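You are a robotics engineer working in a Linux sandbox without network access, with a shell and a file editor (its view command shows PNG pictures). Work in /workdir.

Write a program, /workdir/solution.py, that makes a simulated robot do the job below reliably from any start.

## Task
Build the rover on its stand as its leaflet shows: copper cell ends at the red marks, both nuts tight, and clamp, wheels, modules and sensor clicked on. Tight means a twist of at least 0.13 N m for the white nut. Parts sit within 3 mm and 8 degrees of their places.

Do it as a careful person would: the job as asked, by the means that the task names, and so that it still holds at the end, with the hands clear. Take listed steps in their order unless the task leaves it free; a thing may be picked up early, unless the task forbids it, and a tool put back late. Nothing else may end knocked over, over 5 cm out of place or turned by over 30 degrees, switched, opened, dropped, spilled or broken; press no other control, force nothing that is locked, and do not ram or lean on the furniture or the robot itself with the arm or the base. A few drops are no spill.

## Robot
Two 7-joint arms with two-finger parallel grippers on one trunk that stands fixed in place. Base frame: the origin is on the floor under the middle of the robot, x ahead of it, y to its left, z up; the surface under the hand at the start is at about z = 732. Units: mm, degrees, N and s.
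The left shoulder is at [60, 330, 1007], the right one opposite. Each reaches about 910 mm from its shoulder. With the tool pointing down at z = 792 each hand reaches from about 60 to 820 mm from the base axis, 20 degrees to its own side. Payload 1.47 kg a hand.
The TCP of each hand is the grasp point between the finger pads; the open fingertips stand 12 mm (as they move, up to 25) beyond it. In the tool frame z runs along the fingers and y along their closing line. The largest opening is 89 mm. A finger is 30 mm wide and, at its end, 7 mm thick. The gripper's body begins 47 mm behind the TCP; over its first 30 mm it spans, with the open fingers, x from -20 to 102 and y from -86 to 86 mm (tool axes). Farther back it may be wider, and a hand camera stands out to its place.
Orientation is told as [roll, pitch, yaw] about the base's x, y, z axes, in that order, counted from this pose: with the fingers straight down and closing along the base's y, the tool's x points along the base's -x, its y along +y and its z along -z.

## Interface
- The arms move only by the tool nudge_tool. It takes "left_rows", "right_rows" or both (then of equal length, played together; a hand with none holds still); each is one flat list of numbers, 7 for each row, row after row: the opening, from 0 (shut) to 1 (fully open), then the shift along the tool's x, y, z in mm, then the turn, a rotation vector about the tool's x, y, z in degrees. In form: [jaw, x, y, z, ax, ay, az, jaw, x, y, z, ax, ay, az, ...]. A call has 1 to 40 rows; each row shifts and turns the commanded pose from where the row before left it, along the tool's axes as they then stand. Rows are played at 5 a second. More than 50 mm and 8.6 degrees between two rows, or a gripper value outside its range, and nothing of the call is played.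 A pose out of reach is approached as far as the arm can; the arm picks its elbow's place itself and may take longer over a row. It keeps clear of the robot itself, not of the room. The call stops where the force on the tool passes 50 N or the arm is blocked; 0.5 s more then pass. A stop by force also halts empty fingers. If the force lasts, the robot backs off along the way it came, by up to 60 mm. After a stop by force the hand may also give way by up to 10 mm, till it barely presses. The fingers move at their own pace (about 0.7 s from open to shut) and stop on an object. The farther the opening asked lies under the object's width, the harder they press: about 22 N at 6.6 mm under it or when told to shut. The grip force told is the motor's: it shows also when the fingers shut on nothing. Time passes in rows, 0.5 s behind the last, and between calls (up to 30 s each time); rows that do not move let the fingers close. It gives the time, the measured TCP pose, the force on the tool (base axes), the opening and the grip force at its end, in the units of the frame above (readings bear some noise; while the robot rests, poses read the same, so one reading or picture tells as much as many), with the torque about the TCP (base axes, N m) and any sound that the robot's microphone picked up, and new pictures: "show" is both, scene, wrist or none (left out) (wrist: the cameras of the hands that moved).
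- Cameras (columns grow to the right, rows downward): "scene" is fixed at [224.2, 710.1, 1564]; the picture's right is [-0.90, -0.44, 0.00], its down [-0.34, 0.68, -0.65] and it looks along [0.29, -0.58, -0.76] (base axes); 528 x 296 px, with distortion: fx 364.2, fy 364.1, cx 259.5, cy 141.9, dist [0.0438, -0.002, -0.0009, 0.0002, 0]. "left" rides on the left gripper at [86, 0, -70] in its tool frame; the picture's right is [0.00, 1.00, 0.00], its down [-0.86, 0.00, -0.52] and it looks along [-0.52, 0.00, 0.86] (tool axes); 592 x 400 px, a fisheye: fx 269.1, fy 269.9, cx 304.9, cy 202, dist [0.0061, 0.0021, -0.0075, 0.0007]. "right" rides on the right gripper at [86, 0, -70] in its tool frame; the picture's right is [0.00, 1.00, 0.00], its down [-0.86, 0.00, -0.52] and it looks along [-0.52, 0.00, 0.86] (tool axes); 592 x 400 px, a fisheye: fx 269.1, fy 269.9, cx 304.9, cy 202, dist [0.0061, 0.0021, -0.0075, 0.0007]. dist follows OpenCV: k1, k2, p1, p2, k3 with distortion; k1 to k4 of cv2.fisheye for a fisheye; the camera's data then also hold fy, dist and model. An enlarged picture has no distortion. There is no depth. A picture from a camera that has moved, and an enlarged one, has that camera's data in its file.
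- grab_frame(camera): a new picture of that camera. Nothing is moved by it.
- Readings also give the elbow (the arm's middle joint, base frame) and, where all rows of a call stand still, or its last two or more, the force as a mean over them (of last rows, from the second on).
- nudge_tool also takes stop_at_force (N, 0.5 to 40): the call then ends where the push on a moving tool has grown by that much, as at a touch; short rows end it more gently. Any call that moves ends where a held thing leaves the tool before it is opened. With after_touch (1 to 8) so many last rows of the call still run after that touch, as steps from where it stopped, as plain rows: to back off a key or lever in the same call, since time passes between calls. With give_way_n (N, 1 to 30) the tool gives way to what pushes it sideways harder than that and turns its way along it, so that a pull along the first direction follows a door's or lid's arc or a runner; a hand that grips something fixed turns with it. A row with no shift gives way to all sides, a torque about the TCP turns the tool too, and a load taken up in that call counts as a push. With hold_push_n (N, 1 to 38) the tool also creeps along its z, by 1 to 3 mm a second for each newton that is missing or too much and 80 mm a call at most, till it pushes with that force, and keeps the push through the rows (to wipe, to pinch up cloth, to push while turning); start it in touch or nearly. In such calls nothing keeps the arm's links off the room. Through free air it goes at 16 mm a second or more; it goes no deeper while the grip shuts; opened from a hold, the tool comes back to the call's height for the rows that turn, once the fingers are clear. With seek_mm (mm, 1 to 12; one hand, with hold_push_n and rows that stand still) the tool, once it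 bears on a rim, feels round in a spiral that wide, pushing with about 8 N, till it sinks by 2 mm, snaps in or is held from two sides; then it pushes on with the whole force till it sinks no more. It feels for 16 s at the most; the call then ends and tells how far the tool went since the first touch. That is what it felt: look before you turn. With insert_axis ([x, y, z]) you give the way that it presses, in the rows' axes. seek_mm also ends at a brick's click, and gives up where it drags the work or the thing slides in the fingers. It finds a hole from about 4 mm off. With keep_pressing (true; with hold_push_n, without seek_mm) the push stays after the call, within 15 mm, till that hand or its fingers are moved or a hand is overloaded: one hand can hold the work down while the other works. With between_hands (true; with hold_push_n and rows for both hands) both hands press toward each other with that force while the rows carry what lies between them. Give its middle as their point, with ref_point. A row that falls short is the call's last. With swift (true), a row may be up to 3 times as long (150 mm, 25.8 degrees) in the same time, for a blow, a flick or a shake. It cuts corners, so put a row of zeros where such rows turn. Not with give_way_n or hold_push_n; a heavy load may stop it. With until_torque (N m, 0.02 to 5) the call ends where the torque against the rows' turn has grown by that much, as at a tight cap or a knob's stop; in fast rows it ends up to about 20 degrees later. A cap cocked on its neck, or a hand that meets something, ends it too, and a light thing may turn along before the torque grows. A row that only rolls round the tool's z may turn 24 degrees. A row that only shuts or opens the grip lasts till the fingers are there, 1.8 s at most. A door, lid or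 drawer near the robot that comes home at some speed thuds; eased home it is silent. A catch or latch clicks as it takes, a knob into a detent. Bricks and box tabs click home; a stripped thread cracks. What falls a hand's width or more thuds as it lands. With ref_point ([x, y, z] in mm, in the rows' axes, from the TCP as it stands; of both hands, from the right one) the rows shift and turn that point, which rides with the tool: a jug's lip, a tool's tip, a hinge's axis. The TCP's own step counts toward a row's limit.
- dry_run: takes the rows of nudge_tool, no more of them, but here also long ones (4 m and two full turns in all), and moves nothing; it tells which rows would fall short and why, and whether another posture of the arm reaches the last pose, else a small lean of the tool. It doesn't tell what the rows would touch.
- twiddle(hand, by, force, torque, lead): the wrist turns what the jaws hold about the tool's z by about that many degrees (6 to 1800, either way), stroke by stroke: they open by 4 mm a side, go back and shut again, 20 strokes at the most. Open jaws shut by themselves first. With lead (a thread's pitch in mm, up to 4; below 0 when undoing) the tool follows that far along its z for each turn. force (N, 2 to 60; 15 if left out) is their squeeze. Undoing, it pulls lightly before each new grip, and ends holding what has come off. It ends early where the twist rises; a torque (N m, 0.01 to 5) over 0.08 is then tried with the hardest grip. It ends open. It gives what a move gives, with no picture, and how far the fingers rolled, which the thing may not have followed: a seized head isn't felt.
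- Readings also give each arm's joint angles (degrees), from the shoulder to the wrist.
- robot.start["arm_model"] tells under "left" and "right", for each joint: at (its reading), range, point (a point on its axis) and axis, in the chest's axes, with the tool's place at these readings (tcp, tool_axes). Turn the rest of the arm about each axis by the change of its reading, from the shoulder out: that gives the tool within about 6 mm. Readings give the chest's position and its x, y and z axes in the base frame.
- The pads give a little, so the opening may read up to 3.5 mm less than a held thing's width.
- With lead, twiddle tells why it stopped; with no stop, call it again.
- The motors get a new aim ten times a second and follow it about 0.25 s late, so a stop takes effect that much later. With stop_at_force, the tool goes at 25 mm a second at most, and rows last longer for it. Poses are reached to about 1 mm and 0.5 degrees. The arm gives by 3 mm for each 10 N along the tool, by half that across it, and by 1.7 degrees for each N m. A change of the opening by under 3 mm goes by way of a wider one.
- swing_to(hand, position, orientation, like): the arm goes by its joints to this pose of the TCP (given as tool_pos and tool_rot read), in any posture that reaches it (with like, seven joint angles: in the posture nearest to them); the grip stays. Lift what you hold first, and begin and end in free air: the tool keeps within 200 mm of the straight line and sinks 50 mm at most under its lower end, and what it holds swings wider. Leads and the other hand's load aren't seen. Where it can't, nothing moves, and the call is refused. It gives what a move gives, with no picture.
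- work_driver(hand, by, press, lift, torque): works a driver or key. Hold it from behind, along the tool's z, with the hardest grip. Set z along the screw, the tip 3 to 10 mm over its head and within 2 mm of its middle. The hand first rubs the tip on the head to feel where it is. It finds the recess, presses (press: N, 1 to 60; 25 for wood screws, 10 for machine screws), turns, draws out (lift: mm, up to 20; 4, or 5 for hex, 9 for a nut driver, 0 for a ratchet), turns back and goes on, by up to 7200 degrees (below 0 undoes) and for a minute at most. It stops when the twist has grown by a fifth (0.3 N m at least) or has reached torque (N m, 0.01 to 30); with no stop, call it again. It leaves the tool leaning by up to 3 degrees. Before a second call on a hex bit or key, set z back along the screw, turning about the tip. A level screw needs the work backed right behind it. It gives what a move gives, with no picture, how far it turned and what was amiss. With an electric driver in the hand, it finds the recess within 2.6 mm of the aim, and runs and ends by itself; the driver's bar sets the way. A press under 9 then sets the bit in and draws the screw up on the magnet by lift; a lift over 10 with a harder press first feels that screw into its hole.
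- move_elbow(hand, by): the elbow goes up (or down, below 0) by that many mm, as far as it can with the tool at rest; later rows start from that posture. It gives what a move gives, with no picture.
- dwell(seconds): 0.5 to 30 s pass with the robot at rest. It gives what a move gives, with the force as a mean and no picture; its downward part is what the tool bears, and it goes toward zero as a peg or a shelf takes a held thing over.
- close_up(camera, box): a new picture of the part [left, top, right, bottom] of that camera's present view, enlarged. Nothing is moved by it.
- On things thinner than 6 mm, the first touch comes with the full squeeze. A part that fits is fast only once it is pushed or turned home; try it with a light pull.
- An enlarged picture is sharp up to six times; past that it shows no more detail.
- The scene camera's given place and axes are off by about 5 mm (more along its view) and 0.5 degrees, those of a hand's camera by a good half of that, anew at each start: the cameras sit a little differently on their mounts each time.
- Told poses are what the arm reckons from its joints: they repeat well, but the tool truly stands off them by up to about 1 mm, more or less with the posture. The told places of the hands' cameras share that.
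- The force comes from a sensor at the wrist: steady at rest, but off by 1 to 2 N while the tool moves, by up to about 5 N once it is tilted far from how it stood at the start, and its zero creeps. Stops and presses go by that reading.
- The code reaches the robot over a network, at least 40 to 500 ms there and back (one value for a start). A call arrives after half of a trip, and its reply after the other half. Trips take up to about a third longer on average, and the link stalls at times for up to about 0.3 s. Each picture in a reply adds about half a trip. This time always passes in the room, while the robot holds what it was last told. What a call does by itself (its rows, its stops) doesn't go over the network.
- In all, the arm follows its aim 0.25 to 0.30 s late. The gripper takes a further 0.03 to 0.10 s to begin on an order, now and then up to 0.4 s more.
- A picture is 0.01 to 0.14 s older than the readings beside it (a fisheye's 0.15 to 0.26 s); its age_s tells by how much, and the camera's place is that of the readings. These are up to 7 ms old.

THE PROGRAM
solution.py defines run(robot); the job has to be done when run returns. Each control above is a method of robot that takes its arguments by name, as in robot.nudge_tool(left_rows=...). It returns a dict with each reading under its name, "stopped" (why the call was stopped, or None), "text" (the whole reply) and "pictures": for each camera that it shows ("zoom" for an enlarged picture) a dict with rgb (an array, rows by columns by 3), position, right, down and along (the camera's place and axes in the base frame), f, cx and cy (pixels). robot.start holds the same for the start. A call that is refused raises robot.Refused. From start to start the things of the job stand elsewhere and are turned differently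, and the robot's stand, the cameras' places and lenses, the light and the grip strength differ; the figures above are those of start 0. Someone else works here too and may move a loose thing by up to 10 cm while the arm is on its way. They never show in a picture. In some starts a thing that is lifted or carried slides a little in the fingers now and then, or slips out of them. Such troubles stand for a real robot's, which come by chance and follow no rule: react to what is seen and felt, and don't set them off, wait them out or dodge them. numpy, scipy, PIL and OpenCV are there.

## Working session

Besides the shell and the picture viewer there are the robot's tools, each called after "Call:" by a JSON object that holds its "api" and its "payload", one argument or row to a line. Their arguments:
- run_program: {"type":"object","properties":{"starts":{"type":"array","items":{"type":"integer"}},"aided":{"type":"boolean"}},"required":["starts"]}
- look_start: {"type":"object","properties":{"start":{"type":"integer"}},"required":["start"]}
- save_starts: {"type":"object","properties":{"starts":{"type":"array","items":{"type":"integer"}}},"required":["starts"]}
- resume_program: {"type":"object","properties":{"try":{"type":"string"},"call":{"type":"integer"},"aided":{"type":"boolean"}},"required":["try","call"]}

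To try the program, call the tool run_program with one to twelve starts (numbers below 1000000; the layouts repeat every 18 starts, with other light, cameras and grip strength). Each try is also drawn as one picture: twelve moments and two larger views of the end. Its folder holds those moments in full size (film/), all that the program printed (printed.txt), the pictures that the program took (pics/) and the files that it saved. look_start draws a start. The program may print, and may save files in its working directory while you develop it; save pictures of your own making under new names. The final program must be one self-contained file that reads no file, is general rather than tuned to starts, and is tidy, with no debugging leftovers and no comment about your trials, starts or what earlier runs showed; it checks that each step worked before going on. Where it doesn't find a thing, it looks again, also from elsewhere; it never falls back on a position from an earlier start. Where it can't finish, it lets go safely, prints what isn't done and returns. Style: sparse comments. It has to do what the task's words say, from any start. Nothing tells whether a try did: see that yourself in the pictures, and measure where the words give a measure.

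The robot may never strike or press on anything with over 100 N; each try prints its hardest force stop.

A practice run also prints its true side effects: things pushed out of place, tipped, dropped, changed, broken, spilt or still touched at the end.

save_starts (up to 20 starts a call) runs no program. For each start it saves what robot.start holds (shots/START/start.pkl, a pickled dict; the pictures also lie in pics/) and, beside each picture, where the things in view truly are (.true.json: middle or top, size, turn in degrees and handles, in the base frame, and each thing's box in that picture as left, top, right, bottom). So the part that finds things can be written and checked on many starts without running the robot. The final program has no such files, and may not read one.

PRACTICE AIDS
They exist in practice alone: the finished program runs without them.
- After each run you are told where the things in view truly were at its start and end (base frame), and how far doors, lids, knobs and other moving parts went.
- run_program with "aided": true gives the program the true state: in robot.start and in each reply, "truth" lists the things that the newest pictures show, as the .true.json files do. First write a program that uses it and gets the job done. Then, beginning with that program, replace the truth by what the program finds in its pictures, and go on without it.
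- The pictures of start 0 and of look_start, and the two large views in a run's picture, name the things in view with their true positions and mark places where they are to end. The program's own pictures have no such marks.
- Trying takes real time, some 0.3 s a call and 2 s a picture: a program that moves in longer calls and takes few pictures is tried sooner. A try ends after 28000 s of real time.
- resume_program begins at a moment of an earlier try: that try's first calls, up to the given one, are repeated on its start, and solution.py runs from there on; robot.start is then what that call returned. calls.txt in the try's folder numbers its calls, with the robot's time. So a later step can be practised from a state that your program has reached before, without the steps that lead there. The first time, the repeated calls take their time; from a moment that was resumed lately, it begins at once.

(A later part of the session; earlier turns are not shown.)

```bash
cd /workdir; cat src/g_room.py src/h_eyes.py
```

```text
# ---------------------------------------------------------------- what stands on the table

def convex(mask):
    hull = cv2.convexHull(cv2.findNonZero(np.uint8(mask)))
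    return cv2.fillConvexPoly(np.zeros(mask.shape, np.uint8), hull, 1) > 0


def largest(mask):
    labels, _ = ndimage.label(ndimage.binary_opening(mask, iterations=2))
    return labels == np.argmax(np.bincount(labels.ravel())[1:]) + 1


class Room:
    """The table round the chassis: where the mat is bare, and how high the things off the mat may stand.

    Behind the mat they lean back like the leaflet; beside it they count as tall as a bottle."""

    STEP = 2.0

    def __init__(self, plan):
        self.points, self.floor = plan.points, plan.points[0, 0, 2]
        self.mat = convex(largest(plan.tints[MAT] > 0.5))
        self.bare = ndimage.binary_closing(plan.tints[MAT] > 0.5) & self.mat
        top = plan.tints[TABLE] > 0.5
        runs = [ndimage.label(top.mean(axis) > 0.15)[0] for axis in (1, 0)]
        self.table = np.outer(*(run == run[len(run) // 2] for run in runs))
        wood = top & (plan.tints[MAT] < 0.5)
        foreign = ndimage.binary_erosion(self.table, iterations=5) & ~wood & ~ndimage.binary_dilation(self.mat, iterations=2)
        foreign = ndimage.binary_opening(foreign, iterations=2)
        behind = self.points[..., 0] > self.points[self.mat][:, 0].max() + 10
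        slope = 15 + 1.9 * self.STEP * ndimage.distance_transform_edt(ndimage.binary_closing(foreign, iterations=3))
        self.heights = np.float32(np.where(behind, slope, 95) * foreign)

    def cells(self, points):
        index = np.rint((points[..., :2] - self.points[0, 0, :2]) / self.STEP).astype(int)
        return tuple(np.clip(index[..., k], 0, self.mat.shape[k] - 1) for k in (0, 1))

    def draw(self, shape, pose):
        """The grid window under a shape, and the shape's height in it."""
        window = tuple(slice(max(i.min() - 7, 0), i.max() + 8) for i in self.cells(apply(pose, shape.corners())))
        points, back = self.points[window].reshape(-1, 3), inverse(pose)
        first = shape.cast(apply(back, points + 400 * Z), apply(back, points), 0.5)[0]
        return window, np.maximum(400 * (1 - first), 0).reshape(self.mat[window].shape)

    def forget(self, shape, pose, bare):
        """Takes a known thing out of what was seen, so that it counts no more once it has been moved."""
        window, heights = self.draw(shape, pose)
        under = ndimage.binary_dilation(heights > 0, iterations=5)
        self.heights[window][under] = 0
        if bare:
            self.bare[window] |= under & self.mat[window]


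class Obstacles:
    """Height maps of the room and some shapes, widened by a tight, a near and a far margin."""

    def __init__(self, room, things):
        self.room, heights = room, room.heights.copy()
        for shape, pose in things:
            window, top = room.draw(shape, pose)
            heights[window] = np.maximum(heights[window], top)
        rough = np.maximum(heights, np.float32(room.mat & ~room.bare) * 9)
        self.tight, self.near, self.far = (room.floor + cv2.dilate(source, cv2.getStructuringElement(cv2.MORPH_ELLIPSE, (n, n)))
                                           for source, n in ((heights, 3), (rough, 7), (rough, 17)))

    def gaps(self, poses, points, *maps):
        poses = np.float32(poses).reshape(-1, 4, 4)
        placed = np.float32(points) @ poses[:, :3, :3].transpose(0, 2, 1) + poses[:, None, :3, 3]
        cells = self.room.cells(placed)
        return [(placed[..., 2] - heights[cells]).min(1) for heights in maps]

    def cost(self, poses, gap):
        """How cramped the hand is at each pose; infinite where it would touch."""
        tips, body = hand_points(round(gap))
        tight, near = self.gaps(poses, tips, self.tight, self.near)
        close, far = self.gaps(poses, body, self.near, self.far)
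        return np.where((tight > 0.3) & (close > 3), ramp(near, 0.3, -3) + 1.5 * ramp(far, 15, -5), np.inf)

    def clear(self, poses, gap, load):
        return self.gaps(poses, np.vstack([*hand_points(round(gap)), load]), self.far)[0].min() > 10


# ---------------------------------------------------------------- finding things

def fit_chassis(view, pose, rough):
    if rough:
        pose = Fit(CHASSIS, pose, [view], freedoms(x=4, y=4, c=0.7, z=4, a=1, b=1)).pose
    return Fit(CHASSIS, pose, [view], freedoms(view.camera[:3, :3], x=0.7, y=0.7, z=3 if rough else 1, a=1, b=1, c=1))


def calibrate(hand, views, pose, felt):
    """Finds how the camera sits on the hand, and where the chassis is by this arm's reckoning. felt is a point on its top."""
    for rough in (True, False):
        fits = [fit_chassis(view, pose, rough) for view in views]
        seen = [(view.told, inverse(view.camera) @ fit.pose,
                 np.linalg.cholesky(np.linalg.inv(np.linalg.inv(fit.information + 1e-6 * np.eye(6)) + np.diag([0.09] * 3 + [0.004] * 3))).T)
                for view, fit in zip(views, fits) if fit.quality > 0.42]
        if len(seen) < 3:
            raise Trouble(f"the {hand.name} camera did not make out the chassis")

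        def misfit(x):
            mount, chassis = frame(x[:3], turn(x[3:6])), moved(pose, x[6:])
            return np.concatenate([weight @ twist_between(chassis, told @ mount @ found) for told, found, weight in seen]
                                  + [x[:6] / (3, 3, 5, 0.4, 0.4, 0.4), apply(inverse(chassis), felt)[2:] / 0.15])

        x = least_squares(misfit, np.zeros(12), loss="soft_l1").x
        hand.mount, pose = frame(x[:3], turn(x[3:6])), moved(pose, x[6:])
        for view in views:
            view.camera = view.told @ hand.mount
    hand.chassis = pose


def balance_on_mat(hand, view, chassis):
    a = np.radians(np.arange(0, 360, 2))
    ring = apply(chassis, np.stack(np.broadcast_arrays(np.outer([120, 130, 140, 150], np.cos(a)), np.outer([75, 85, 95, 105], np.sin(a)), -STAND), -1))
    colours = view.sample(ring)[view.shows(ring)]
    light, a, b = chroma(colours)
    colours = colours[(light > 0.6 * np.percentile(light, 70)) & (np.hypot(a, b) < 0.4)]
    if len(colours) > 40:
        cast = np.median(colours / colours[:, 1:2], 0) / MAT_COLOUR
        hand.balance = np.float32(hand.balance * cast / cast[1])


def headings(kind, axes):
    """The turns about the vertical that have to be tried to match a part lying with these axes."""
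    if kind.spin is not None and abs(axes[2] @ kind.spin) > 0.9:
        return np.zeros(1)
    full = 180 if any(np.trace(twin[:3, :3] @ turn(axes[2] * 180)) > 2.5 for twin in kind.twins) else 360
    return np.arange(0, full, np.clip(380 / kind.radius, 5, 15))


def spot_kind(plan, kind, floor, count, allowed):
    """The best few places of a kind of part, lying as it comes, in a plan; with their scores."""
    poses = [kind.resting(turn(Z * yaw), np.r_[plan.centre[:2], floor]) for yaw in headings(kind, np.eye(3))]
    scores, which = plan.match(kind.shape, poses)
    scores, found = scores * allowed, []
    for _ in range(count):
        at = np.unravel_index(scores.argmax(), scores.shape)
        found.append((float(scores[at]), shifted(poses[which[at]], plan.points[at] - plan.centre)))
        local = apply(inverse(found[-1][1]), plan.points + (0, 0, apply(found[-1][1], kind.middle)[2] - plan.centre[2]))
        lo, hi = kind.shape.extent()
        scores[((local > lo - 6) & (local < hi + 6)).all(-1)] = 0
    return found


def colour_match(kind, pose, view, radius, others, turns=(0,)):
    """For each turn, the best score of a part's colours near a pose in one view, and the pose there."""
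    middle = apply(pose, kind.middle)
    plan = Plan([view], middle, 1.3 * kind.radius + radius + 8, max(0.8, kind.radius / 24, view.pixel_size(middle[None])), others)
    near, found = np.linalg.norm(plan.points - middle, axis=-1) <= radius, []
    for by in turns:
        start = turned(pose, Z * by, middle)
        scores = plan.match(kind.shape, [start])[0] * near
        at = np.unravel_index(scores.argmax(), scores.shape)
        found.append((float(scores[at]), shifted(start, plan.points[at] - middle)))
    return found


def without_spin(kind, pose, freedom):
    if kind.spin is not None:
        axis = pose[:3, :3] @ kind.spin
        freedom[:, 3:] -= np.outer(freedom[:, 3:] @ axis, axis)
    return freedom


def loose_freedoms(kind, pose, view, lateral, depth, yaw, tilt):
    """Freedoms of a lying part: across the line of sight and in yaw first, then along that line and in tilt."""
    sight = unit(apply(pose, kind.middle) - view.eye)
    right = unit(np.cross(sight, view.camera[:3, 1]))
    across = freedoms(np.column_stack([right, np.cross(sight, right), sight]), x=lateral, y=lateral, z=depth)
    turns = without_spin(kind, pose, freedoms(c=yaw, a=tilt, b=tilt))
    return np.vstack([across[:2], turns[:1], across[2:], turns[1:]])


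def fit_near(kind, pose, view, others):
    return Fit(kind.shape, pose, [view], loose_freedoms(kind, pose, view, 1.2, 4, 90 / kind.radius + 1, 3), others)


def likely_headings(kind, pose, view, radius, others):
    """Poses near this one, turned about the vertical, whose colours match best; with their scores."""
    found = colour_match(kind, pose, view, radius, others, headings(kind, pose[:3, :3]))
    scores = np.array([score for score, _ in found])
    return [found[k] for k in np.argsort(-scores) if scores[k] >= max(scores[k - 1], scores[(k + 1) % len(scores)], 0.8 * scores.max())][:3]


def fit_loose(kind, pose, view, others):
    """A lying part's colour score and fit in a close view. Turns and tilts are tried, as it may lie on something."""
    found = likely_headings(kind, pose, view, 11, others)
    best = max((fit_near(kind, start, view, others) for _, start in found), key=lambda fit: fit.quality)
    if best.quality < 0.55 or kind is DECK:
        start, middle = best.pose, apply(best.pose, kind.middle)
        for axis, by in itertools.product((start[:3, k] for k in range(3) if abs(start[2, k]) < 0.7), (-14, -7, 7, 14)):
            if abs(by) * np.abs(np.cross(apply(start, kind.corners) - middle, axis)[:, 2]).max() < 650:
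                best = max(best, fit_near(kind, turned(start, axis * by, middle), view, others), key=lambda fit: fit.quality)
    return found[0][0], max(best, fit_near(kind, best.pose, view, others), key=lambda fit: fit.quality)


def laid_flat(kind, fit, view, others, floor):
    """The fit again with the part flat on the table, if the picture bears that out."""
    pose, middle = fit.pose, apply(fit.pose, kind.middle)
    axes = kind.level(pose[:3, :3])
    flat = kind.resting(axes, np.r_[middle[:2], floor])
    rise = apply(flat, kind.middle)[2] - middle[2]
    if abs(rise) > 2.8 or apart(flat, pose)[1] > 4:
        return fit
    flat = shifted(flat, (view.eye - middle) * (1, 1, 0) * rise / (view.eye - middle)[2])
    free = freedoms(x=1, y=1, z=0.12, a=0.15, b=0.15, c=1 if len(headings(kind, axes)) > 1 else 1e-3)
    again = Fit(kind.shape, flat, [view], free, others, search=False)
    return again if again.quality > fit.quality - 0.06 else fit


def lattice(*ranges):
    return np.stack(np.meshgrid(*ranges), -1).reshape(-1, len(ranges))


class Locator:
    """Finds how a part lies near a spot, on any face or propped on things that reach up to top."""

    def __init__(self, kind, spot, views, others, floor, top):
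        self.kind, self.views, self.others, self.floor = kind, views, others, floor
        self.lifts, step = np.arange(0, max(top - floor, 0) + 1, 2.0), max(0.9, kind.radius / 18)
        across = np.arange(-24, 25, 2.0)
        points = lattice(across + spot[0], across + spot[1], np.arange(floor + 4, top + kind.radius, 2))
        plans = [Plan([view], spot, kind.radius + 60, 1.5) for view in views]
        self.centre = points[sum(plan.read(plan.traces(kind, others), points) for plan in plans).argmax()]
        self.plans = [Plan([view], self.centre, 1.75 * kind.radius + 14, step, others) for view in views]
        for plan in self.plans:
            plan.tints *= 1 - 0.7 * plan.explained(others)
        self.across = np.arange(-9, 10) * step

    def placed(self, axes):
        """The best pose with these axes by its colours, after its score."""
        kind = self.kind
        low = kind.resting(axes, np.r_[self.centre[:2], self.floor])
        lifts = self.lifts[np.argsort(np.abs(apply(low, kind.middle)[2] + self.lifts - self.centre[2]))[:9]]
        pose, shifts = shifted(low, Z * lifts[0]), lattice(self.across, self.across, lifts - lifts[0])
        middle, scores = apply(pose, kind.middle), 1
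        for plan in self.plans:
            scores *= plan.read(next(plan.scores(kind.shape, [pose])), plan.flatten(middle + shifts) - plan.flatten(middle) + plan.centre)
        return scores.max() ** (1 / len(self.plans)), shifted(pose, shifts[scores.argmax()])

    def best(self, orientations, count):
        """The best few poses that differ from each other."""
        found = []
        for score, pose in sorted(map(self.placed, orientations), key=lambda pair: -pair[0]):
            if len(found) < count and all(apart(pose @ twin, other)[1] > 24 for _, other in found for twin in self.kind.twins):
                found.append((score, pose))
        return found

    def climb(self, score, pose):
        for by in (14, 9, 6, 4):
            for axis in np.vstack([np.eye(3), -np.eye(3)]):
                score, pose = max((score, pose), self.placed(turn(axis * by) @ pose[:3, :3]), key=lambda pair: pair[0])
        return score, pose

    def refine(self, pose, *stages):
        """The fit after some stages, each a search over three freedoms with its reach."""
        kind = self.kind
        for names, reach in stages:
            spread = {name: reach if name in names else 0.6 for name in names + "xyzabc"}
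            spread.update({name: spread[name] * (60 / kind.radius + 1) for name in "abc"})
            fit = Fit(kind.shape, pose, self.views, without_spin(kind, pose, freedoms(**spread)), self.others)
            pose = fit.pose
        return fit

    def polish(self, fit):
        for names in ("xyz", "zab", "xyc", "xyz", "abc"):
            fit = max(fit, self.refine(fit.pose, (names, 2.2), ("xyz", 0.6)), key=lambda fit: fit.quality)
        return fit

    def buried(self, pose):
        """Whether the part would cut deep into the table or something else."""
        points, inside = apply(pose, self.kind.points), False
        for shape, other in self.others:
            local = apply(inverse(other), points)
            for lo, hi, tint in shape.boxes:
                inside |= ((local > lo) & (local < hi)).all(1) & (tint != TABLE)
        return np.mean(inside) > 0.12 or apply(pose, self.kind.corners)[:, 2].min() < self.floor - 4

    def starts(self):
        """Batches of scored poses, from the likeliest on; each says whether the part is propped."""
        kind = self.kind
        lying = [pair for face in kind.faces for pair in self.best([turn(Z * yaw) @ face for yaw in headings(kind, face)], 3)]
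        yield lying, False
        anyhow = self.best(Rotation.random(600 // min(len(kind.twins), 4), 0).as_matrix(), 30)
        yield [self.climb(*pair) for pair in sorted(lying, key=lambda pair: -pair[0])[:3] + anyhow[:5]], True
        yield anyhow[5:], True

    def fit(self):
        found, least = [], 0.4
        for starts, propped in self.starts():
            least = max(least, 0.75 * max((score for score, _ in starts), default=0))
            stages = (("xyz", 1.5), ("abc", 0.8)) if propped else (("xyc", 1.2), ("xyc", 0.7))
            fits = sorted(((score, self.refine(pose, *stages)) for score, pose in starts if score > least), key=lambda pair: -pair[1].quality)
            fits = [(score, self.polish(fit) if k < 3 else fit) for k, (score, fit) in enumerate(fits)]
            found += [(score * (1 - 0.1 * propped), fit) for score, fit in fits if not self.buried(fit.pose)]
            best = max(found, key=lambda pair: pair[0] * pair[1].evidence)[1] if found else None
            if best and best.quality > 0.55 and (propped or len(self.lifts) == 1):
                break
        return best if best and best.quality > 0.47 else None


def spokes_out(pose, view, expected):
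    """A wheel's pose, turned round if its spokes show on the other face; where no face shows, as expected."""
    over = pose @ frame((0, 0, 16), turn(X * 180))
    sight = unit(apply(inverse(pose), view.eye) - WHEEL.middle)[2]
    if abs(sight) < 0.2:
        return pose if pose[:3, 2] @ expected[:3, 2] > 0 else over
    a, radii = np.radians(np.arange(0, 360, 3)), np.arange(9, 15.1, 0.5)
    rings = apply(pose, np.stack(np.broadcast_arrays(np.outer(radii, np.cos(a)), np.outer(radii, np.sin(a)), 16.0 * (sight > 0)), -1))
    light = ndimage.uniform_filter1d(view.sample(rings).mean(2), 3, axis=0)
    spoked = np.percentile(np.abs(light - np.roll(light, 4, axis=1)), 60) > 0.06 * np.median(light)
    return pose if spoked == (sight > 0) else over


def redness(view, points):
    light, a, _ = chroma(view.sample(points))
    return np.mean(ramp(light, 0.25, 0.45) * ramp(a, 0.15, 0.35))
```

```bash
cd /workdir; cat src/i_bench.py
```

```text
# ---------------------------------------------------------------- getting about and looking

NO_LOAD = np.zeros((0, 3))


class Lost(Trouble):
    """A part is not where it was thought to be."""

    def __init__(self, part, why):
        super().__init__(f"the {part.kind.name} {why}")
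        self.part = part


def box_points(shape, pose, margin):
    lo, hi = shape.extent()
    return apply(pose, list(itertools.product(*zip(lo - margin, hi + margin))))


class Bench:
    """What is known of the table, and the moves that keep clear of it.

    grip is the tool's pose on the held part; play is how far the chassis has shifted on its stand."""

    def __init__(self, robot):
        self.link = Link(robot)
        self.hands = [Hand(self.link, "left", 1), Hand(self.link, "right", -1)]
        self.hand, self.room, self.parts, self.lost, self.ruled_out = self.hands[1], None, [], [], []
        self.held, self.grip, self.width, self.play = None, None, 0.0, np.eye(4)

    @property
    def chassis(self):
        return self.hand.chassis @ self.play

    @property
    def floor(self):
        return self.hand.chassis[2, 3] - STAND

    def loose(self, kind=None):
        return [part for part in self.parts if part.fitted is None and kind in (None, part.kind)]

    def assembly(self, without=None):
        return [(CHASSIS, self.chassis)] + [(part.kind.shape, self.chassis @ part.fitted) for part in self.parts
                                            if part.fitted is not None and part is not without]

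    def things(self, without=None):
        return self.assembly(without) + [(part.kind.shape, part.pose) for part in self.loose() if part is not without]

    def neighbours(self, part):
        return [(shape, pose) for shape, pose in self.things(part)
                if shape is CHASSIS or np.linalg.norm(pose[:2, 3] - part.middle[:2]) < part.kind.radius + 100]

    def obstacles(self, without=None):
        return Obstacles(self.room, self.things(without))

    def seat_of(self, job):
        return self.chassis @ (job.seat if job.base is None else job.base.part.fitted @ job.seat)

    def rest_pose(self, hand):
        return frame((380, hand.side * 420, 1050), hand_axes(hand.side * 120))

    def use(self, hand):
        if self.hand is not hand:
            self.park()
        self.hand = hand

    def park(self):
        hand, rest = self.hand, self.rest_pose(self.hand)
        hand.opening = hand.opening if self.held else OPEN
        hand.move(shifted(hand.aim, Z * max(0, (1000 if hand.contorted else 930) - hand.aim[2, 3])))
        if not hand.contorted:
            hand.move(*hand.sweep(hand.aim, rest))
        if np.abs(hand.reading("joint angles") - hand.arm.solve(rest)[0][0]).max() > 25:
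            hand.swing(rest)

    def travel(self, goal):
        """Up, across and down, as low as is clear."""
        hand, held = self.hand, self.held
        load = NO_LOAD if held is None else apply(inverse(self.grip), held.kind.points)
        obstacles, path = self.room and self.obstacles(held), hand.sweep(hand.aim, goal)
        for level in min(hand.aim[2, 3], goal[2, 3]) + np.arange(0, 200, 12):
            rise = np.linspace(max(0, level - hand.aim[2, 3]), max(0, level - goal[2, 3]), len(path))
            raised = [shifted(pose, Z * by) for pose, by in zip(path, rise)]
            if not obstacles or obstacles.clear(raised, max(hand.opening, hand.gap), load):
                break
        hand.reach(*raised, goal, step=40.0 if held is None else 22.0)

    def viewpoints(self, hand, target, distance, yaw):
        """Tool poses that look at a target, with their costs."""
        offsets, leans, farther = (grid.ravel() for grid in np.meshgrid(np.arange(-180, 180, 30), (-12, 0, 12, 25, 40), (0, 60)))
        poses = np.array([sighting(target, yaw + offset, lean, distance + more) for offset, lean, more in zip(offsets, leans, farther)])
        cost = hand.effort(poses) + np.abs(offsets) / 90 + np.abs(leans) / 25 + 0.7 * (leans == 25) + farther / 15
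        return poses, cost + (self.obstacles().cost(poses, OPEN) if self.room else 0)

    def use_nearer_hand(self, target):
        def cost(hand):
            across = max(-hand.side * target[1] - 60, 0) / 100
            return self.viewpoints(hand, target, 170, hand.side * 150)[1].min() + across + (hand is not self.hand)

        self.use(min(self.hands, key=cost))

    def look_from_above(self, target, distance, yaw, part=None, earlier=()):
        """Brings the camera to a place from which nothing hides the part, away from its earlier places."""
        poses, cost = self.viewpoints(self.hand, target, distance, yaw)
        eyes = (poses @ CAMERA)[:, :3, 3]
        for eye in earlier:
            cost += 4 * ramp(unit(eyes - target) @ unit(eye - target), 0.8, 1)
        if part is not None:
            corners = apply(part.pose, part.kind.corners[::5])
            for shape, pose in self.neighbours(part):
                back = inverse(pose)
                first = shape.cast(apply(back, np.repeat(eyes, len(corners), 0)), apply(back, np.tile(corners, (len(eyes), 1))))[0]
                cost += 4 * (first < 0.99).reshape(len(eyes), -1).mean(1)
        if not np.isfinite(cost.min()):
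            raise Trouble(f"the {self.hand.name} hand cannot look there")
        self.hand.opening = OPEN
        self.travel(poses[cost.argmin()])

    def rough_chassis(self, views):
        plan = Plan(views, np.array([560.0, 0, TABLE_HEIGHT + STAND]), (330, 400), 4.0)
        middle = plan.points[len(plan.points) // 2, plan.points.shape[1] // 2]
        plate = Shape().box(both(90), both(45), (-4, 0), ORANGE)
        poses = [frame(middle, turn(Z * yaw)) for yaw in np.arange(0, 180, 5)]
        scores, which = plan.match(plate, poses)
        at = np.unravel_index(scores.argmax(), scores.shape)
        return shifted(poses[which[at]], plan.points[at] - middle) if scores[at] > 0.6 else None

    def find_chassis(self):
        guess = self.rough_chassis([hand.look() for hand in self.hands])
        for hand in self.hands:
            hand.swing(self.rest_pose(hand))
        self.use(self.hands[1])
        spots = [(550, 0), (550, -200), (650, 100), (400, 100)]
        for attempt in range(7):
            spot = spots[attempt % 4] if guess is None else guess[:2, 3]
            self.look_from_above(np.array([*spot, TABLE_HEIGHT + STAND]), 380 if guess is None else 270, -170)
            guess = self.rough_chassis([self.hand.look()])
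            if guess is not None and np.linalg.norm(guess[:2, 3] - spot) < 45:
                return guess
        raise Trouble("the chassis was not found")

    def get_bearings(self, pose):
        """Colour balance, camera mount and chassis pose for the hand in use."""
        hand, views = self.hand, []
        for yaw in (200, 135, 70, 10, 100):
            self.look_from_above(pose[:3, 3], 210, hand.side * yaw)
            if not views:
                wide = hand.look()
                balance_on_mat(hand, wide, pose)
            views.append(hand.look(box_points(CHASSIS, pose, 2)))
        starts = [pose @ frame(axes=turn(Z * (flip + by))) for flip in (0, 180) for by in (-2, 0, 2)]
        pose = max((fit_chassis(views[1], start, True) for start in starts), key=lambda fit: fit.quality).pose
        calibrate(hand, views, pose, self.feel(apply(pose, (25, 0, 0))))

    def feel(self, spot):
        """Where the shut fingertips meet a level surface that lies near a spot."""
        hand = self.hand
        hand.opening = 0
        above = frame(spot + Z * (tip_depth(0) + 55), hand_axes(hand.side * 100))
        self.travel(above)
        hand.move(shifted(above, -40 * Z), step=10)
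        touched = hand.move(shifted(above, -72 * Z), step=2, stop_at_force=3)["stopped"]
        hand.press(-Z, 4)
        felt = apply(hand.pose, Z * tip_depth(0))
        hand.reach(above)
        if not touched:
            raise Trouble(f"the {hand.name} hand did not feel the chassis")
        return felt

    def scan(self, twist=0):
        """Whole pictures of this hand's half of the table."""
        views = []
        for dx, dy in ((-110, 70), (-110, 240), (90, 240), (90, 70)):
            target = self.chassis[:3, 3] + (dx, self.hand.side * dy, -STAND)
            self.look_from_above(target, 320, self.hand.side * 165 + twist)
            views.append(self.hand.look())
        return views

    def survey(self):
        self.room, self.parts = None, []
        pose, views = self.find_chassis(), []
        for hand in reversed(self.hands):
            self.use(hand)
            self.get_bearings(pose)
            pose = hand.chassis
            views += self.scan()
        self.room = Room(Plan(views, pose[:3, 3] - Z * STAND, (400, 520), Room.STEP))
        for _ in range(3):
            self.search(views)
            doubtful = [part for part in self.parts if part.view is None and not self.room.mat[self.room.cells(part.middle)]]
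            for part in doubtful:
                with suppress(Trouble):
                    self.use_nearer_hand(part.middle)
                    self.inspect(part, self.hand.side * 150)
                if part.view is None:
                    self.parts.remove(part)
                    self.ruled_out.append((part.kind, part.middle))
            if all(part in self.parts for part in doubtful):
                break
        for part in self.parts:
            self.room.forget(part.kind.shape, part.pose, part.kind.rest == 0)

    def likelihood(self, kind, points):
        """How far places deserve a look for a kind of part: on the table, near the mat, and not ruled out."""
        room, cells = self.room, self.room.cells(points)
        off_mat = ndimage.distance_transform_edt(~room.mat)[cells] * room.STEP
        weight = ndimage.binary_erosion(room.table, iterations=2)[cells] * (1 - 0.3 * ramp(off_mat, 30, 70))
        for other, spot in self.ruled_out:
            if other is kind:
                weight *= np.linalg.norm(points[..., :2] - spot[:2], axis=-1) > 14
        return weight

    def search(self, views):
        """Looks in the views for the parts that are unaccounted for, lying as they come."""
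        plan = Plan(views, self.chassis[:3, 3] + (0, 0, 12 - STAND), (270, 390), 2.0)
        plan.seen &= ndimage.binary_erosion(self.room.table[self.room.cells(plan.points)], iterations=2)
        plan.tints *= plan.seen
        for thing in self.things():
            plan.erase(*thing)
        for kind in KINDS:
            missing = kind.count - sum(part.kind is kind for part in self.parts)
            for score, pose in spot_kind(plan, kind, self.floor + kind.rest, missing, plan.seen * self.likelihood(kind, plan.points)) if missing else ():
                if score > 0.42:
                    self.parts.append(Part(kind, pose))
                    plan.erase(kind.shape, pose)

    def inspect(self, part, yaw):
        """A close look at a loose part, which settles its pose; tells whether the part was there."""
        kind = part.kind
        self.look_from_above(part.middle, 150 + 0.6 * kind.radius, yaw, part)
        view, others = self.hand.look(box_points(kind.shape, part.pose, 9)), self.neighbours(part)
        score, fit = fit_loose(kind, part.pose, view, others)
        if score < 0.42 or fit.quality < 0.48:
            return False
        self.accept(part, laid_flat(kind, fit, view, others, self.floor).pose, view)
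        return True

    def accept(self, part, pose, view):
        part.pose, part.view = part.kind.upright(spokes_out(pose, view, part.pose) if part.kind is WHEEL else pose), view

    def identify(self, part, centred=False):
        """Three close looks for a part that lies anyhow near its supposed place; tells whether it was there."""
        kind, spot, views = part.kind, part.middle, []
        around = spot + (kind.radius + 20) * np.vstack([np.eye(3), -np.eye(3)])
        for yaw in (230, 130, 30):
            self.look_from_above(spot, 165 + 0.6 * kind.radius, self.hand.side * yaw, part, [view.eye for view in views])
            views.append(self.hand.look(around))
        near = np.linalg.norm(self.room.points[..., :2] - spot[:2], axis=-1) < kind.radius + 8
        top = min(self.obstacles(part).near[near].max(), spot[2] + 20)
        fit = Locator(kind, spot, views, self.neighbours(part), self.floor, max(top, self.floor)).fit()
        if fit is None or any(np.linalg.norm(apply(fit.pose, kind.middle) - apply(pose, kind.middle)) < 12
                              for shape, pose in self.things(part) if shape is kind.shape):
            return False
        self.accept(part, fit.pose, max(views, key=lambda view: abs(unit(view.eye - spot) @ fit.pose[:3, 2])))
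        return centred or np.linalg.norm((part.middle - spot)[:2]) < 25 or self.identify(part, True)

    def suspects(self, kind, views, near):
        """The likeliest places, on the table or on what stands there, for a missing part."""
        points, scores, count = self.room.points.copy(), 0, 0
        points[..., 2] = self.obstacles().tight + 8
        for view in views:
            plan = Plan([view], self.chassis[:3, 3] + (0, 0, 8 - STAND), (330, 450), 2.0)
            scores += plan.read(plan.traces(kind, self.things()), points)
            count += plan.read(np.float32(plan.seen), points)
        scores *= self.likelihood(kind, points) * ~ndimage.binary_dilation(self.room.heights > 0, iterations=4) / np.maximum(count, 1)
        if near is not None:
            scores *= np.interp(np.linalg.norm(points[..., :2] - near[:2], axis=-1), (30, 110, 260), (1.3, 1, 0.3))
        while scores.max() > 0.03:
            spot = points[np.unravel_index(scores.argmax(), scores.shape)]
            scores[np.linalg.norm(points[..., :2] - spot[:2], axis=-1) < 0.6 * kind.radius + 12] = 0
            yield spot

    def find(self, kind, views, near):
        for spot in itertools.islice(self.suspects(kind, views, near), 2):
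            part = Part(kind, frame(spot - kind.middle))
            self.ruled_out.append((kind, spot))
            self.use_nearer_hand(spot)
            if self.identify(part):
                self.parts.append(part)
                return True
        return False

    def look_for(self, kind, near=None):
        """Searches round the place where a part was last known, then all over the table."""
        views = []
        for yaw in (170, 60) if near is not None else ():
            target = np.r_[near[:2], self.floor]
            self.use_nearer_hand(target)
            self.look_from_above(target, 290, self.hand.side * yaw)
            views.append(self.hand.look())
            if self.find(kind, views, near):
                return
        for twist in (40, -40):
            for hand in sorted(self.hands, key=lambda hand: hand is not self.hand):
                self.use(hand)
                if self.find(kind, self.scan(twist), near):
                    return
```

```bash
cd /workdir; cat src/j_plan.py
```

```text
# ---------------------------------------------------------------- choosing grips

STANDOFF = 7.0


class Grasp:
    """A way to take a part: pose is the part's pose as the grip needs it, grip the tool's pose on the part.

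    With a goal, the part is only laid down there again."""

    def __init__(self, cost, hand, pose, grip, width, opening, goal=None):
        self.cost, self.hand, self.pose, self.grip = cost, hand, pose, grip
        self.width, self.opening, self.goal = width, opening, goal


def cheapest(grasps):
    return min((grasp for grasp in grasps if grasp and np.isfinite(grasp.cost)), key=lambda grasp: grasp.cost, default=None)


def reach_cost(hand, tools):
    tools = np.array(tools)
    raised = tools.copy()
    raised[:, 2, 3] += 55
    cost = hand.effort([*tools, *raised])
    return cost.reshape(2, -1).max(0) + np.maximum(-hand.side * tools[:, 1, 3] - 60, 0) / 150


def room_to_open(obstacles, tools, width):
    """The cost of each tool pose and the opening for it: wide where there is room."""
    openings = np.minimum([width + 13, width + 7], OPEN)
    costs = np.array([obstacles.cost(tools, opening) + 0.4 * k for k, opening in enumerate(openings)])
    shut = obstacles.cost(tools, width)
    return costs.min(0) + np.where(np.isfinite(shut), 0, np.inf), openings[costs.argmin(0)]


def pinch_grips(kind, pinch, axes, now, later):
    """Tool poses with these axes that get much pad on the part, with their costs, best first.

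    The tips stay off the table while the part's direction now points up, and if possible while later does."""
    _, width, middle, half = pinch
    face = np.array(list(itertools.product(*(np.linspace(-h, h, 7 + int(h / 5) if h else 1) for h in half)))) @ axes
    slide, depth = (grid.ravel() for grid in np.meshgrid(np.arange(-14, 15.0) * max(1, half.max() / 20), np.arange(-8, 11, 0.5)))
    covered = ramp(15 - np.abs(face[:, 0] - slide[:, None]), 1, 4) * ramp(depth[:, None] - face[:, 2], 0.5, 3)
    hold = covered.mean(1) * max(1, half.max() / 15) - 0.006 * np.abs(slide) - 0.003 * np.abs(depth - 4)
    tips = middle + slide[:, None] * axes[:, 0] + depth[:, None] * axes[:, 2]
    sunk, drop = ((kind.corners @ up).min() + 2.2 - tips @ up + np.abs(up @ axes) @ (15, width / 2 + 7, 0) for up in (now, later))
    cost = 2 * (1 - hold) + 3 * ramp(hold, 0.25, 0.12) + np.where(drop > 0, 2 + drop / 5, 0)
    cost[(sunk > 0) | (drop > 14) | (hold < 0.12)] = np.inf
    best = cost.argmin()
    picks = {np.where((np.abs(slide - slide[best] - aside) < 1.2) & (depth <= depth[best] - back), cost, np.inf).argmin()
             for aside in (0, -7, 7, -16, 16, -28, 28) for back in (-99, 2, 4)}
    return [(frame(tips[k] - axes[:, 2] * tip_depth(width), axes), cost[k]) for k in sorted(picks, key=cost.__getitem__) if cost[k] < cost[best] + 1.5]


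def clear_of_table(tool, width, floor):
    """The tool's pose, raised if the fingertips would reach the table."""
    return shifted(tool, Z * max(0, floor + 1.2 - apply(tool, hand_points(round(width))[0])[:, 2].min()))


class Planner:
    """Works out how one of some hands can take a part."""

    def __init__(self, bench, part, hands=()):
        self.bench, self.part, self.kind, self.hands, room = bench, part, part.kind, hands, bench.room
        loose = [(other.kind.shape, other.pose) for other in bench.loose() if other is not part]
        self.beside, self.around = Obstacles(room, loose), Obstacles(room, loose + bench.assembly(part))
        by_wheels = (np.abs(apply(inverse(bench.chassis), room.points)[..., :2] - (-71, 0)) < (55, 95)).all(-1)
        self.space = ndimage.distance_transform_edt(room.bare & ~by_wheels & (self.around.tight < room.floor + 1)) * room.STEP
        self.spots, self.known_places = room.points[::10, ::10][self.space[::10, ::10] > 12], {}

    def switching(self, hand):
        return 0.0 if hand is self.bench.hand else 0.8

    def seat_costs(self, job):
        """How cramped each of a job's grips is at the seat by loose things."""
        seat = self.bench.seat_of(job)
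        seats = [seat, shifted(seat, -self.bench.chassis[:3, :3] @ job.way * (job.depth + STANDOFF))]
        free = self.beside.gaps(seats, self.kind.points, self.beside.tight)[0].min() > 1
        return np.array([self.beside.cost(seats @ grip, width + 6).max() if free else np.inf for grip, width, _ in job.grips])

    def fitting(self, job, pose, hands):
        """The best grasp that takes the part from a pose straight to its seat."""
        options = [(pose @ twin, grip, width, handicap + cramped) for (grip, width, handicap), cramped in zip(job.grips, self.seat_costs(job))
                   for twin in self.kind.twins if (pose @ twin @ grip)[2, 2] < -0.85]
        if not options:
            return None
        picks, puts = np.array([(start @ grip, self.bench.seat_of(job) @ grip) for start, grip, _, _ in options]).transpose(1, 0, 2, 3)
        cost = np.array([handicap for *_, handicap in options]) + np.degrees(np.arccos(np.minimum(-picks[:, 2, 2], 1))) / 20
        widths, openings = np.array([width for _, _, width, _ in options]), np.zeros(len(options))
        for width in set(widths):
            at = widths == width
            cramped, openings[at] = room_to_open(self.around, picks[at], width)
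            cost[at] += cramped
        order = [k for k in np.argsort(cost)[:40] if np.isfinite(cost[k])]
        found = []
        for hand in hands if order else ():
            total = cost[order] + reach_cost(hand, [*picks[order], *puts[order]]).reshape(2, -1).sum(0) + self.switching(hand)
            k = order[total.argmin()]
            found.append(Grasp(total.min(), hand, *options[k][:3], openings[k]))
        return cheapest(found)

    def turning(self, pose, up, hands):
        """Grasps that can set the part down with its direction up pointing upward, best first."""
        kind, options, up = self.kind, [], self.kind.released(pose[2, :3], up)
        for pinch, sign in itertools.product(kind.pinches, (1, -1)):
            closing, groups = sign * pinch[0], {}
            for start in (pose @ twin for twin in kind.twins):
                if abs(start[2, :3] @ closing) < 0.6 and abs(up @ closing) < 0.25:
                    groups.setdefault(tuple(np.round(start[2, :3] * 2)), []).append(start)
            if kind.spin is not None and groups:
                level = min(abs(start[2, :3] @ closing) - start[2, :3] @ up for group in groups.values() for start in group)
                groups = {0: [start for group in groups.values() for start in group if abs(start[2, :3] @ closing) - start[2, :3] @ up < level + 0.05]}
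            for group, lean in itertools.product(groups.values(), (-35, -30, -25, -20, -10, 0, 15, 30, 45, 50, 55, 60, 65)):
                now = group[0][2, :3]
                down = -unit(now - closing * (now @ closing))
                axes = turn(closing * lean) @ np.column_stack([np.cross(closing, down), closing, down])
                end_lean = np.degrees(np.arctan2(axes[:, 0] @ up, -axes[:, 2] @ up))
                best = None
                for grip, weakness in pinch_grips(kind, pinch, axes, now, up) if -36 < end_lean < 66 else ():
                    if best is None or best[0].min() > weakness + 0.3:
                        cost, openings = room_to_open(self.around, np.array(group) @ grip, pinch[1])
                        if best is None or cost.min() + weakness < best[0].min():
                            best = cost + weakness, openings, grip
                if best:
                    leaning = (abs(lean) + abs(end_lean)) / 40 + sum(0.3 * (abs(a - 15) > 47) for a in (lean, end_lean)) + 3 * abs(now @ closing)
                    options += [(c + leaning, start, best[2], pinch[1], o) for c, o, start in zip(*best[:2], group) if np.isfinite(c)]
        found = []
        for hand in hands if options else ():
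            reach = reach_cost(hand, [start @ grip for _, start, grip, _, _ in options]) + self.switching(hand)
            found += [Grasp(option[0] + extra, hand, *option[1:]) for option, extra in zip(options, reach) if np.isfinite(extra)]
        best = {(grasp.hand, id(grasp.grip)): grasp for grasp in sorted(found, key=lambda grasp: -grasp.cost)}
        return sorted(best.values(), key=lambda grasp: grasp.cost)

    def places(self, up, near):
        """Free places on the mat for the part with its direction up pointing upward, and their costs."""
        key = tuple(np.round(up, 2))
        if key not in self.known_places:
            bases = np.array([self.kind.resting(turn(Z * yaw) @ onto(up, Z), Z * self.bench.room.floor) for yaw in range(0, 360, 30)])
            outlines = np.array([apply(base, self.kind.points[::len(self.kind.points) // 60 + 1]) for base in bases])
            clearance = self.space[self.bench.room.cells(self.spots[:, None, None] + outlines)].min(-1)
            self.known_places[key] = bases, np.where(clearance > 7, ramp(clearance, 42, 7), np.inf)
        bases, cramped = self.known_places[key]
        cost = cramped + (np.maximum(self.spots[:, 0] - 600, 0) / 150 + np.linalg.norm(self.spots[:, :2] - near[:2], axis=1) / 500)[:, None]
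        keep = []
        for k in np.argsort(cost.min(1)):
            if len(keep) < 30 and all(np.linalg.norm(self.spots[k] - self.spots[other]) > 25 for other in keep):
                keep.append(k)
        return np.array([shifted(base, self.spots[k] * (1, 1, 0)) for k in keep for base in bases]).reshape(-1, 4, 4), cost[keep].ravel()

    def laying(self, grasp, goals, cramped, count):
        """The best few of some goals for a grasp, as grasps."""
        puts = goals @ grasp.grip
        puts += clear_of_table(puts[0], grasp.width, self.bench.room.floor) - puts[0]
        cost = cramped + self.around.cost(puts, min(grasp.width + 10, OPEN))
        order = [k for k in np.argsort(cost)[:150] if np.isfinite(cost[k])]
        if not order:
            return []
        cost = grasp.cost + cost[order] + reach_cost(grasp.hand, puts[order])
        return [Grasp(cost[k], grasp.hand, grasp.pose, grasp.grip, grasp.width, grasp.opening, goals[order[k]])
                for k in np.argsort(cost)[:count] if np.isfinite(cost[k])]

    def moving(self, pose, up, onward=None, tries=1):
        """A grasp and a free place to lay the part down. onward(pose) gives the grasp that would go on from there."""
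        grasps = self.turning(pose, up, self.hands)[:4]
        if not grasps or not len(self.spots):
            return None
        places, best = self.places(self.kind.released(pose[2, :3], up), pose[:3, 3]), None
        ranked = sorted((option for grasp in grasps for option in self.laying(grasp, *places, tries)), key=lambda grasp: grasp.cost)
        for count, grasp in enumerate(ranked[:2 * tries]):
            if best and count >= tries / 3:
                break
            if onward:
                later = onward(self.kind.settled(grasp.goal, self.bench.room.floor))
                grasp.cost += 1 + later.cost if later else np.inf
            best = cheapest([best, grasp])
        return best

    def shoving(self):
        """A hand, and the poses of its shut fingers before and after a push that brings the part into the open."""
        part, around, pushes = self.part, self.around, []
        points = apply(part.pose, self.kind.points)
        for yaw in range(0, 360, 15):
            ahead, across, up = ((points - part.middle * (1, 1, 0)) @ turn(Z * yaw)).T
            way = turn(Z * yaw)[:, 0]
            blocked = around.gaps([shifted(part.pose, way * by + 3 * Z) for by in (6, 14, 22, 30)], self.kind.points, around.tight)[0] < 0
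            cramped = blocked @ (1, 2, 3, 4) + 2 * ramp(self.space[self.bench.room.cells(points + 30 * way)].min(), 25, 0)
            for height, roll in itertools.product(np.arange(up.min() + 4.5, up.max() - 2, 4), range(0, 360, 90)):
                behind = ahead[(up > height) & (np.abs(across) < 15)].min(initial=0) - 19
                start = frame(np.r_[part.middle[:2], height + tip_depth(0)] + way * behind, hand_axes(yaw + roll))
                pushes.append((cramped + (height - up.min()) / 15, start, shifted(start, way * (35 + 7 * (roll % 180 > 0)))))
        if not pushes:
            return None
        cost, starts, ends = map(np.array, zip(*pushes))
        cost += self.bench.obstacles().cost(starts, 0) + around.cost((starts + ends) / 2, 0) + around.cost(ends, 0)
        order = np.argsort(cost)[:40]
        totals = np.array([cost[order] + reach_cost(hand, starts[order]) + self.switching(hand) for hand in self.hands])
        side, k = np.unravel_index(totals.argmin(), totals.shape)
        return (self.hands[side], starts[order[k]], ends[order[k]]) if np.isfinite(totals.min()) else None

    def route(self, job, pose):
        """The first grasp on the way to the seat. A part that lies on the wrong face is turned face by face."""
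        kind, hands, wanted = self.kind, self.bench.hands, job.seat[2, :3]
        faces = sorted([wanted, *kind.ups], key=lambda up: kind.tilt(up, wanted))

        def turning_on(goal):
            limit = min(kind.tilt(T[2, :3], wanted) for T in (pose, goal))
            nearer = (self.turning(goal, up, hands) for up in faces if kind.tilt(up, wanted) < max(limit - 10, 1))
            return next((grasps[0] for grasps in nearer if grasps), None)

        best = self.fitting(job, pose, self.hands)
        if best is None or best.cost > 5:
            best = cheapest([best, self.moving(pose, wanted, lambda goal: self.fitting(job, goal, hands), 12)])
        for up in faces:
            best = best or self.moving(pose, up, turning_on, 6)
        return best
```

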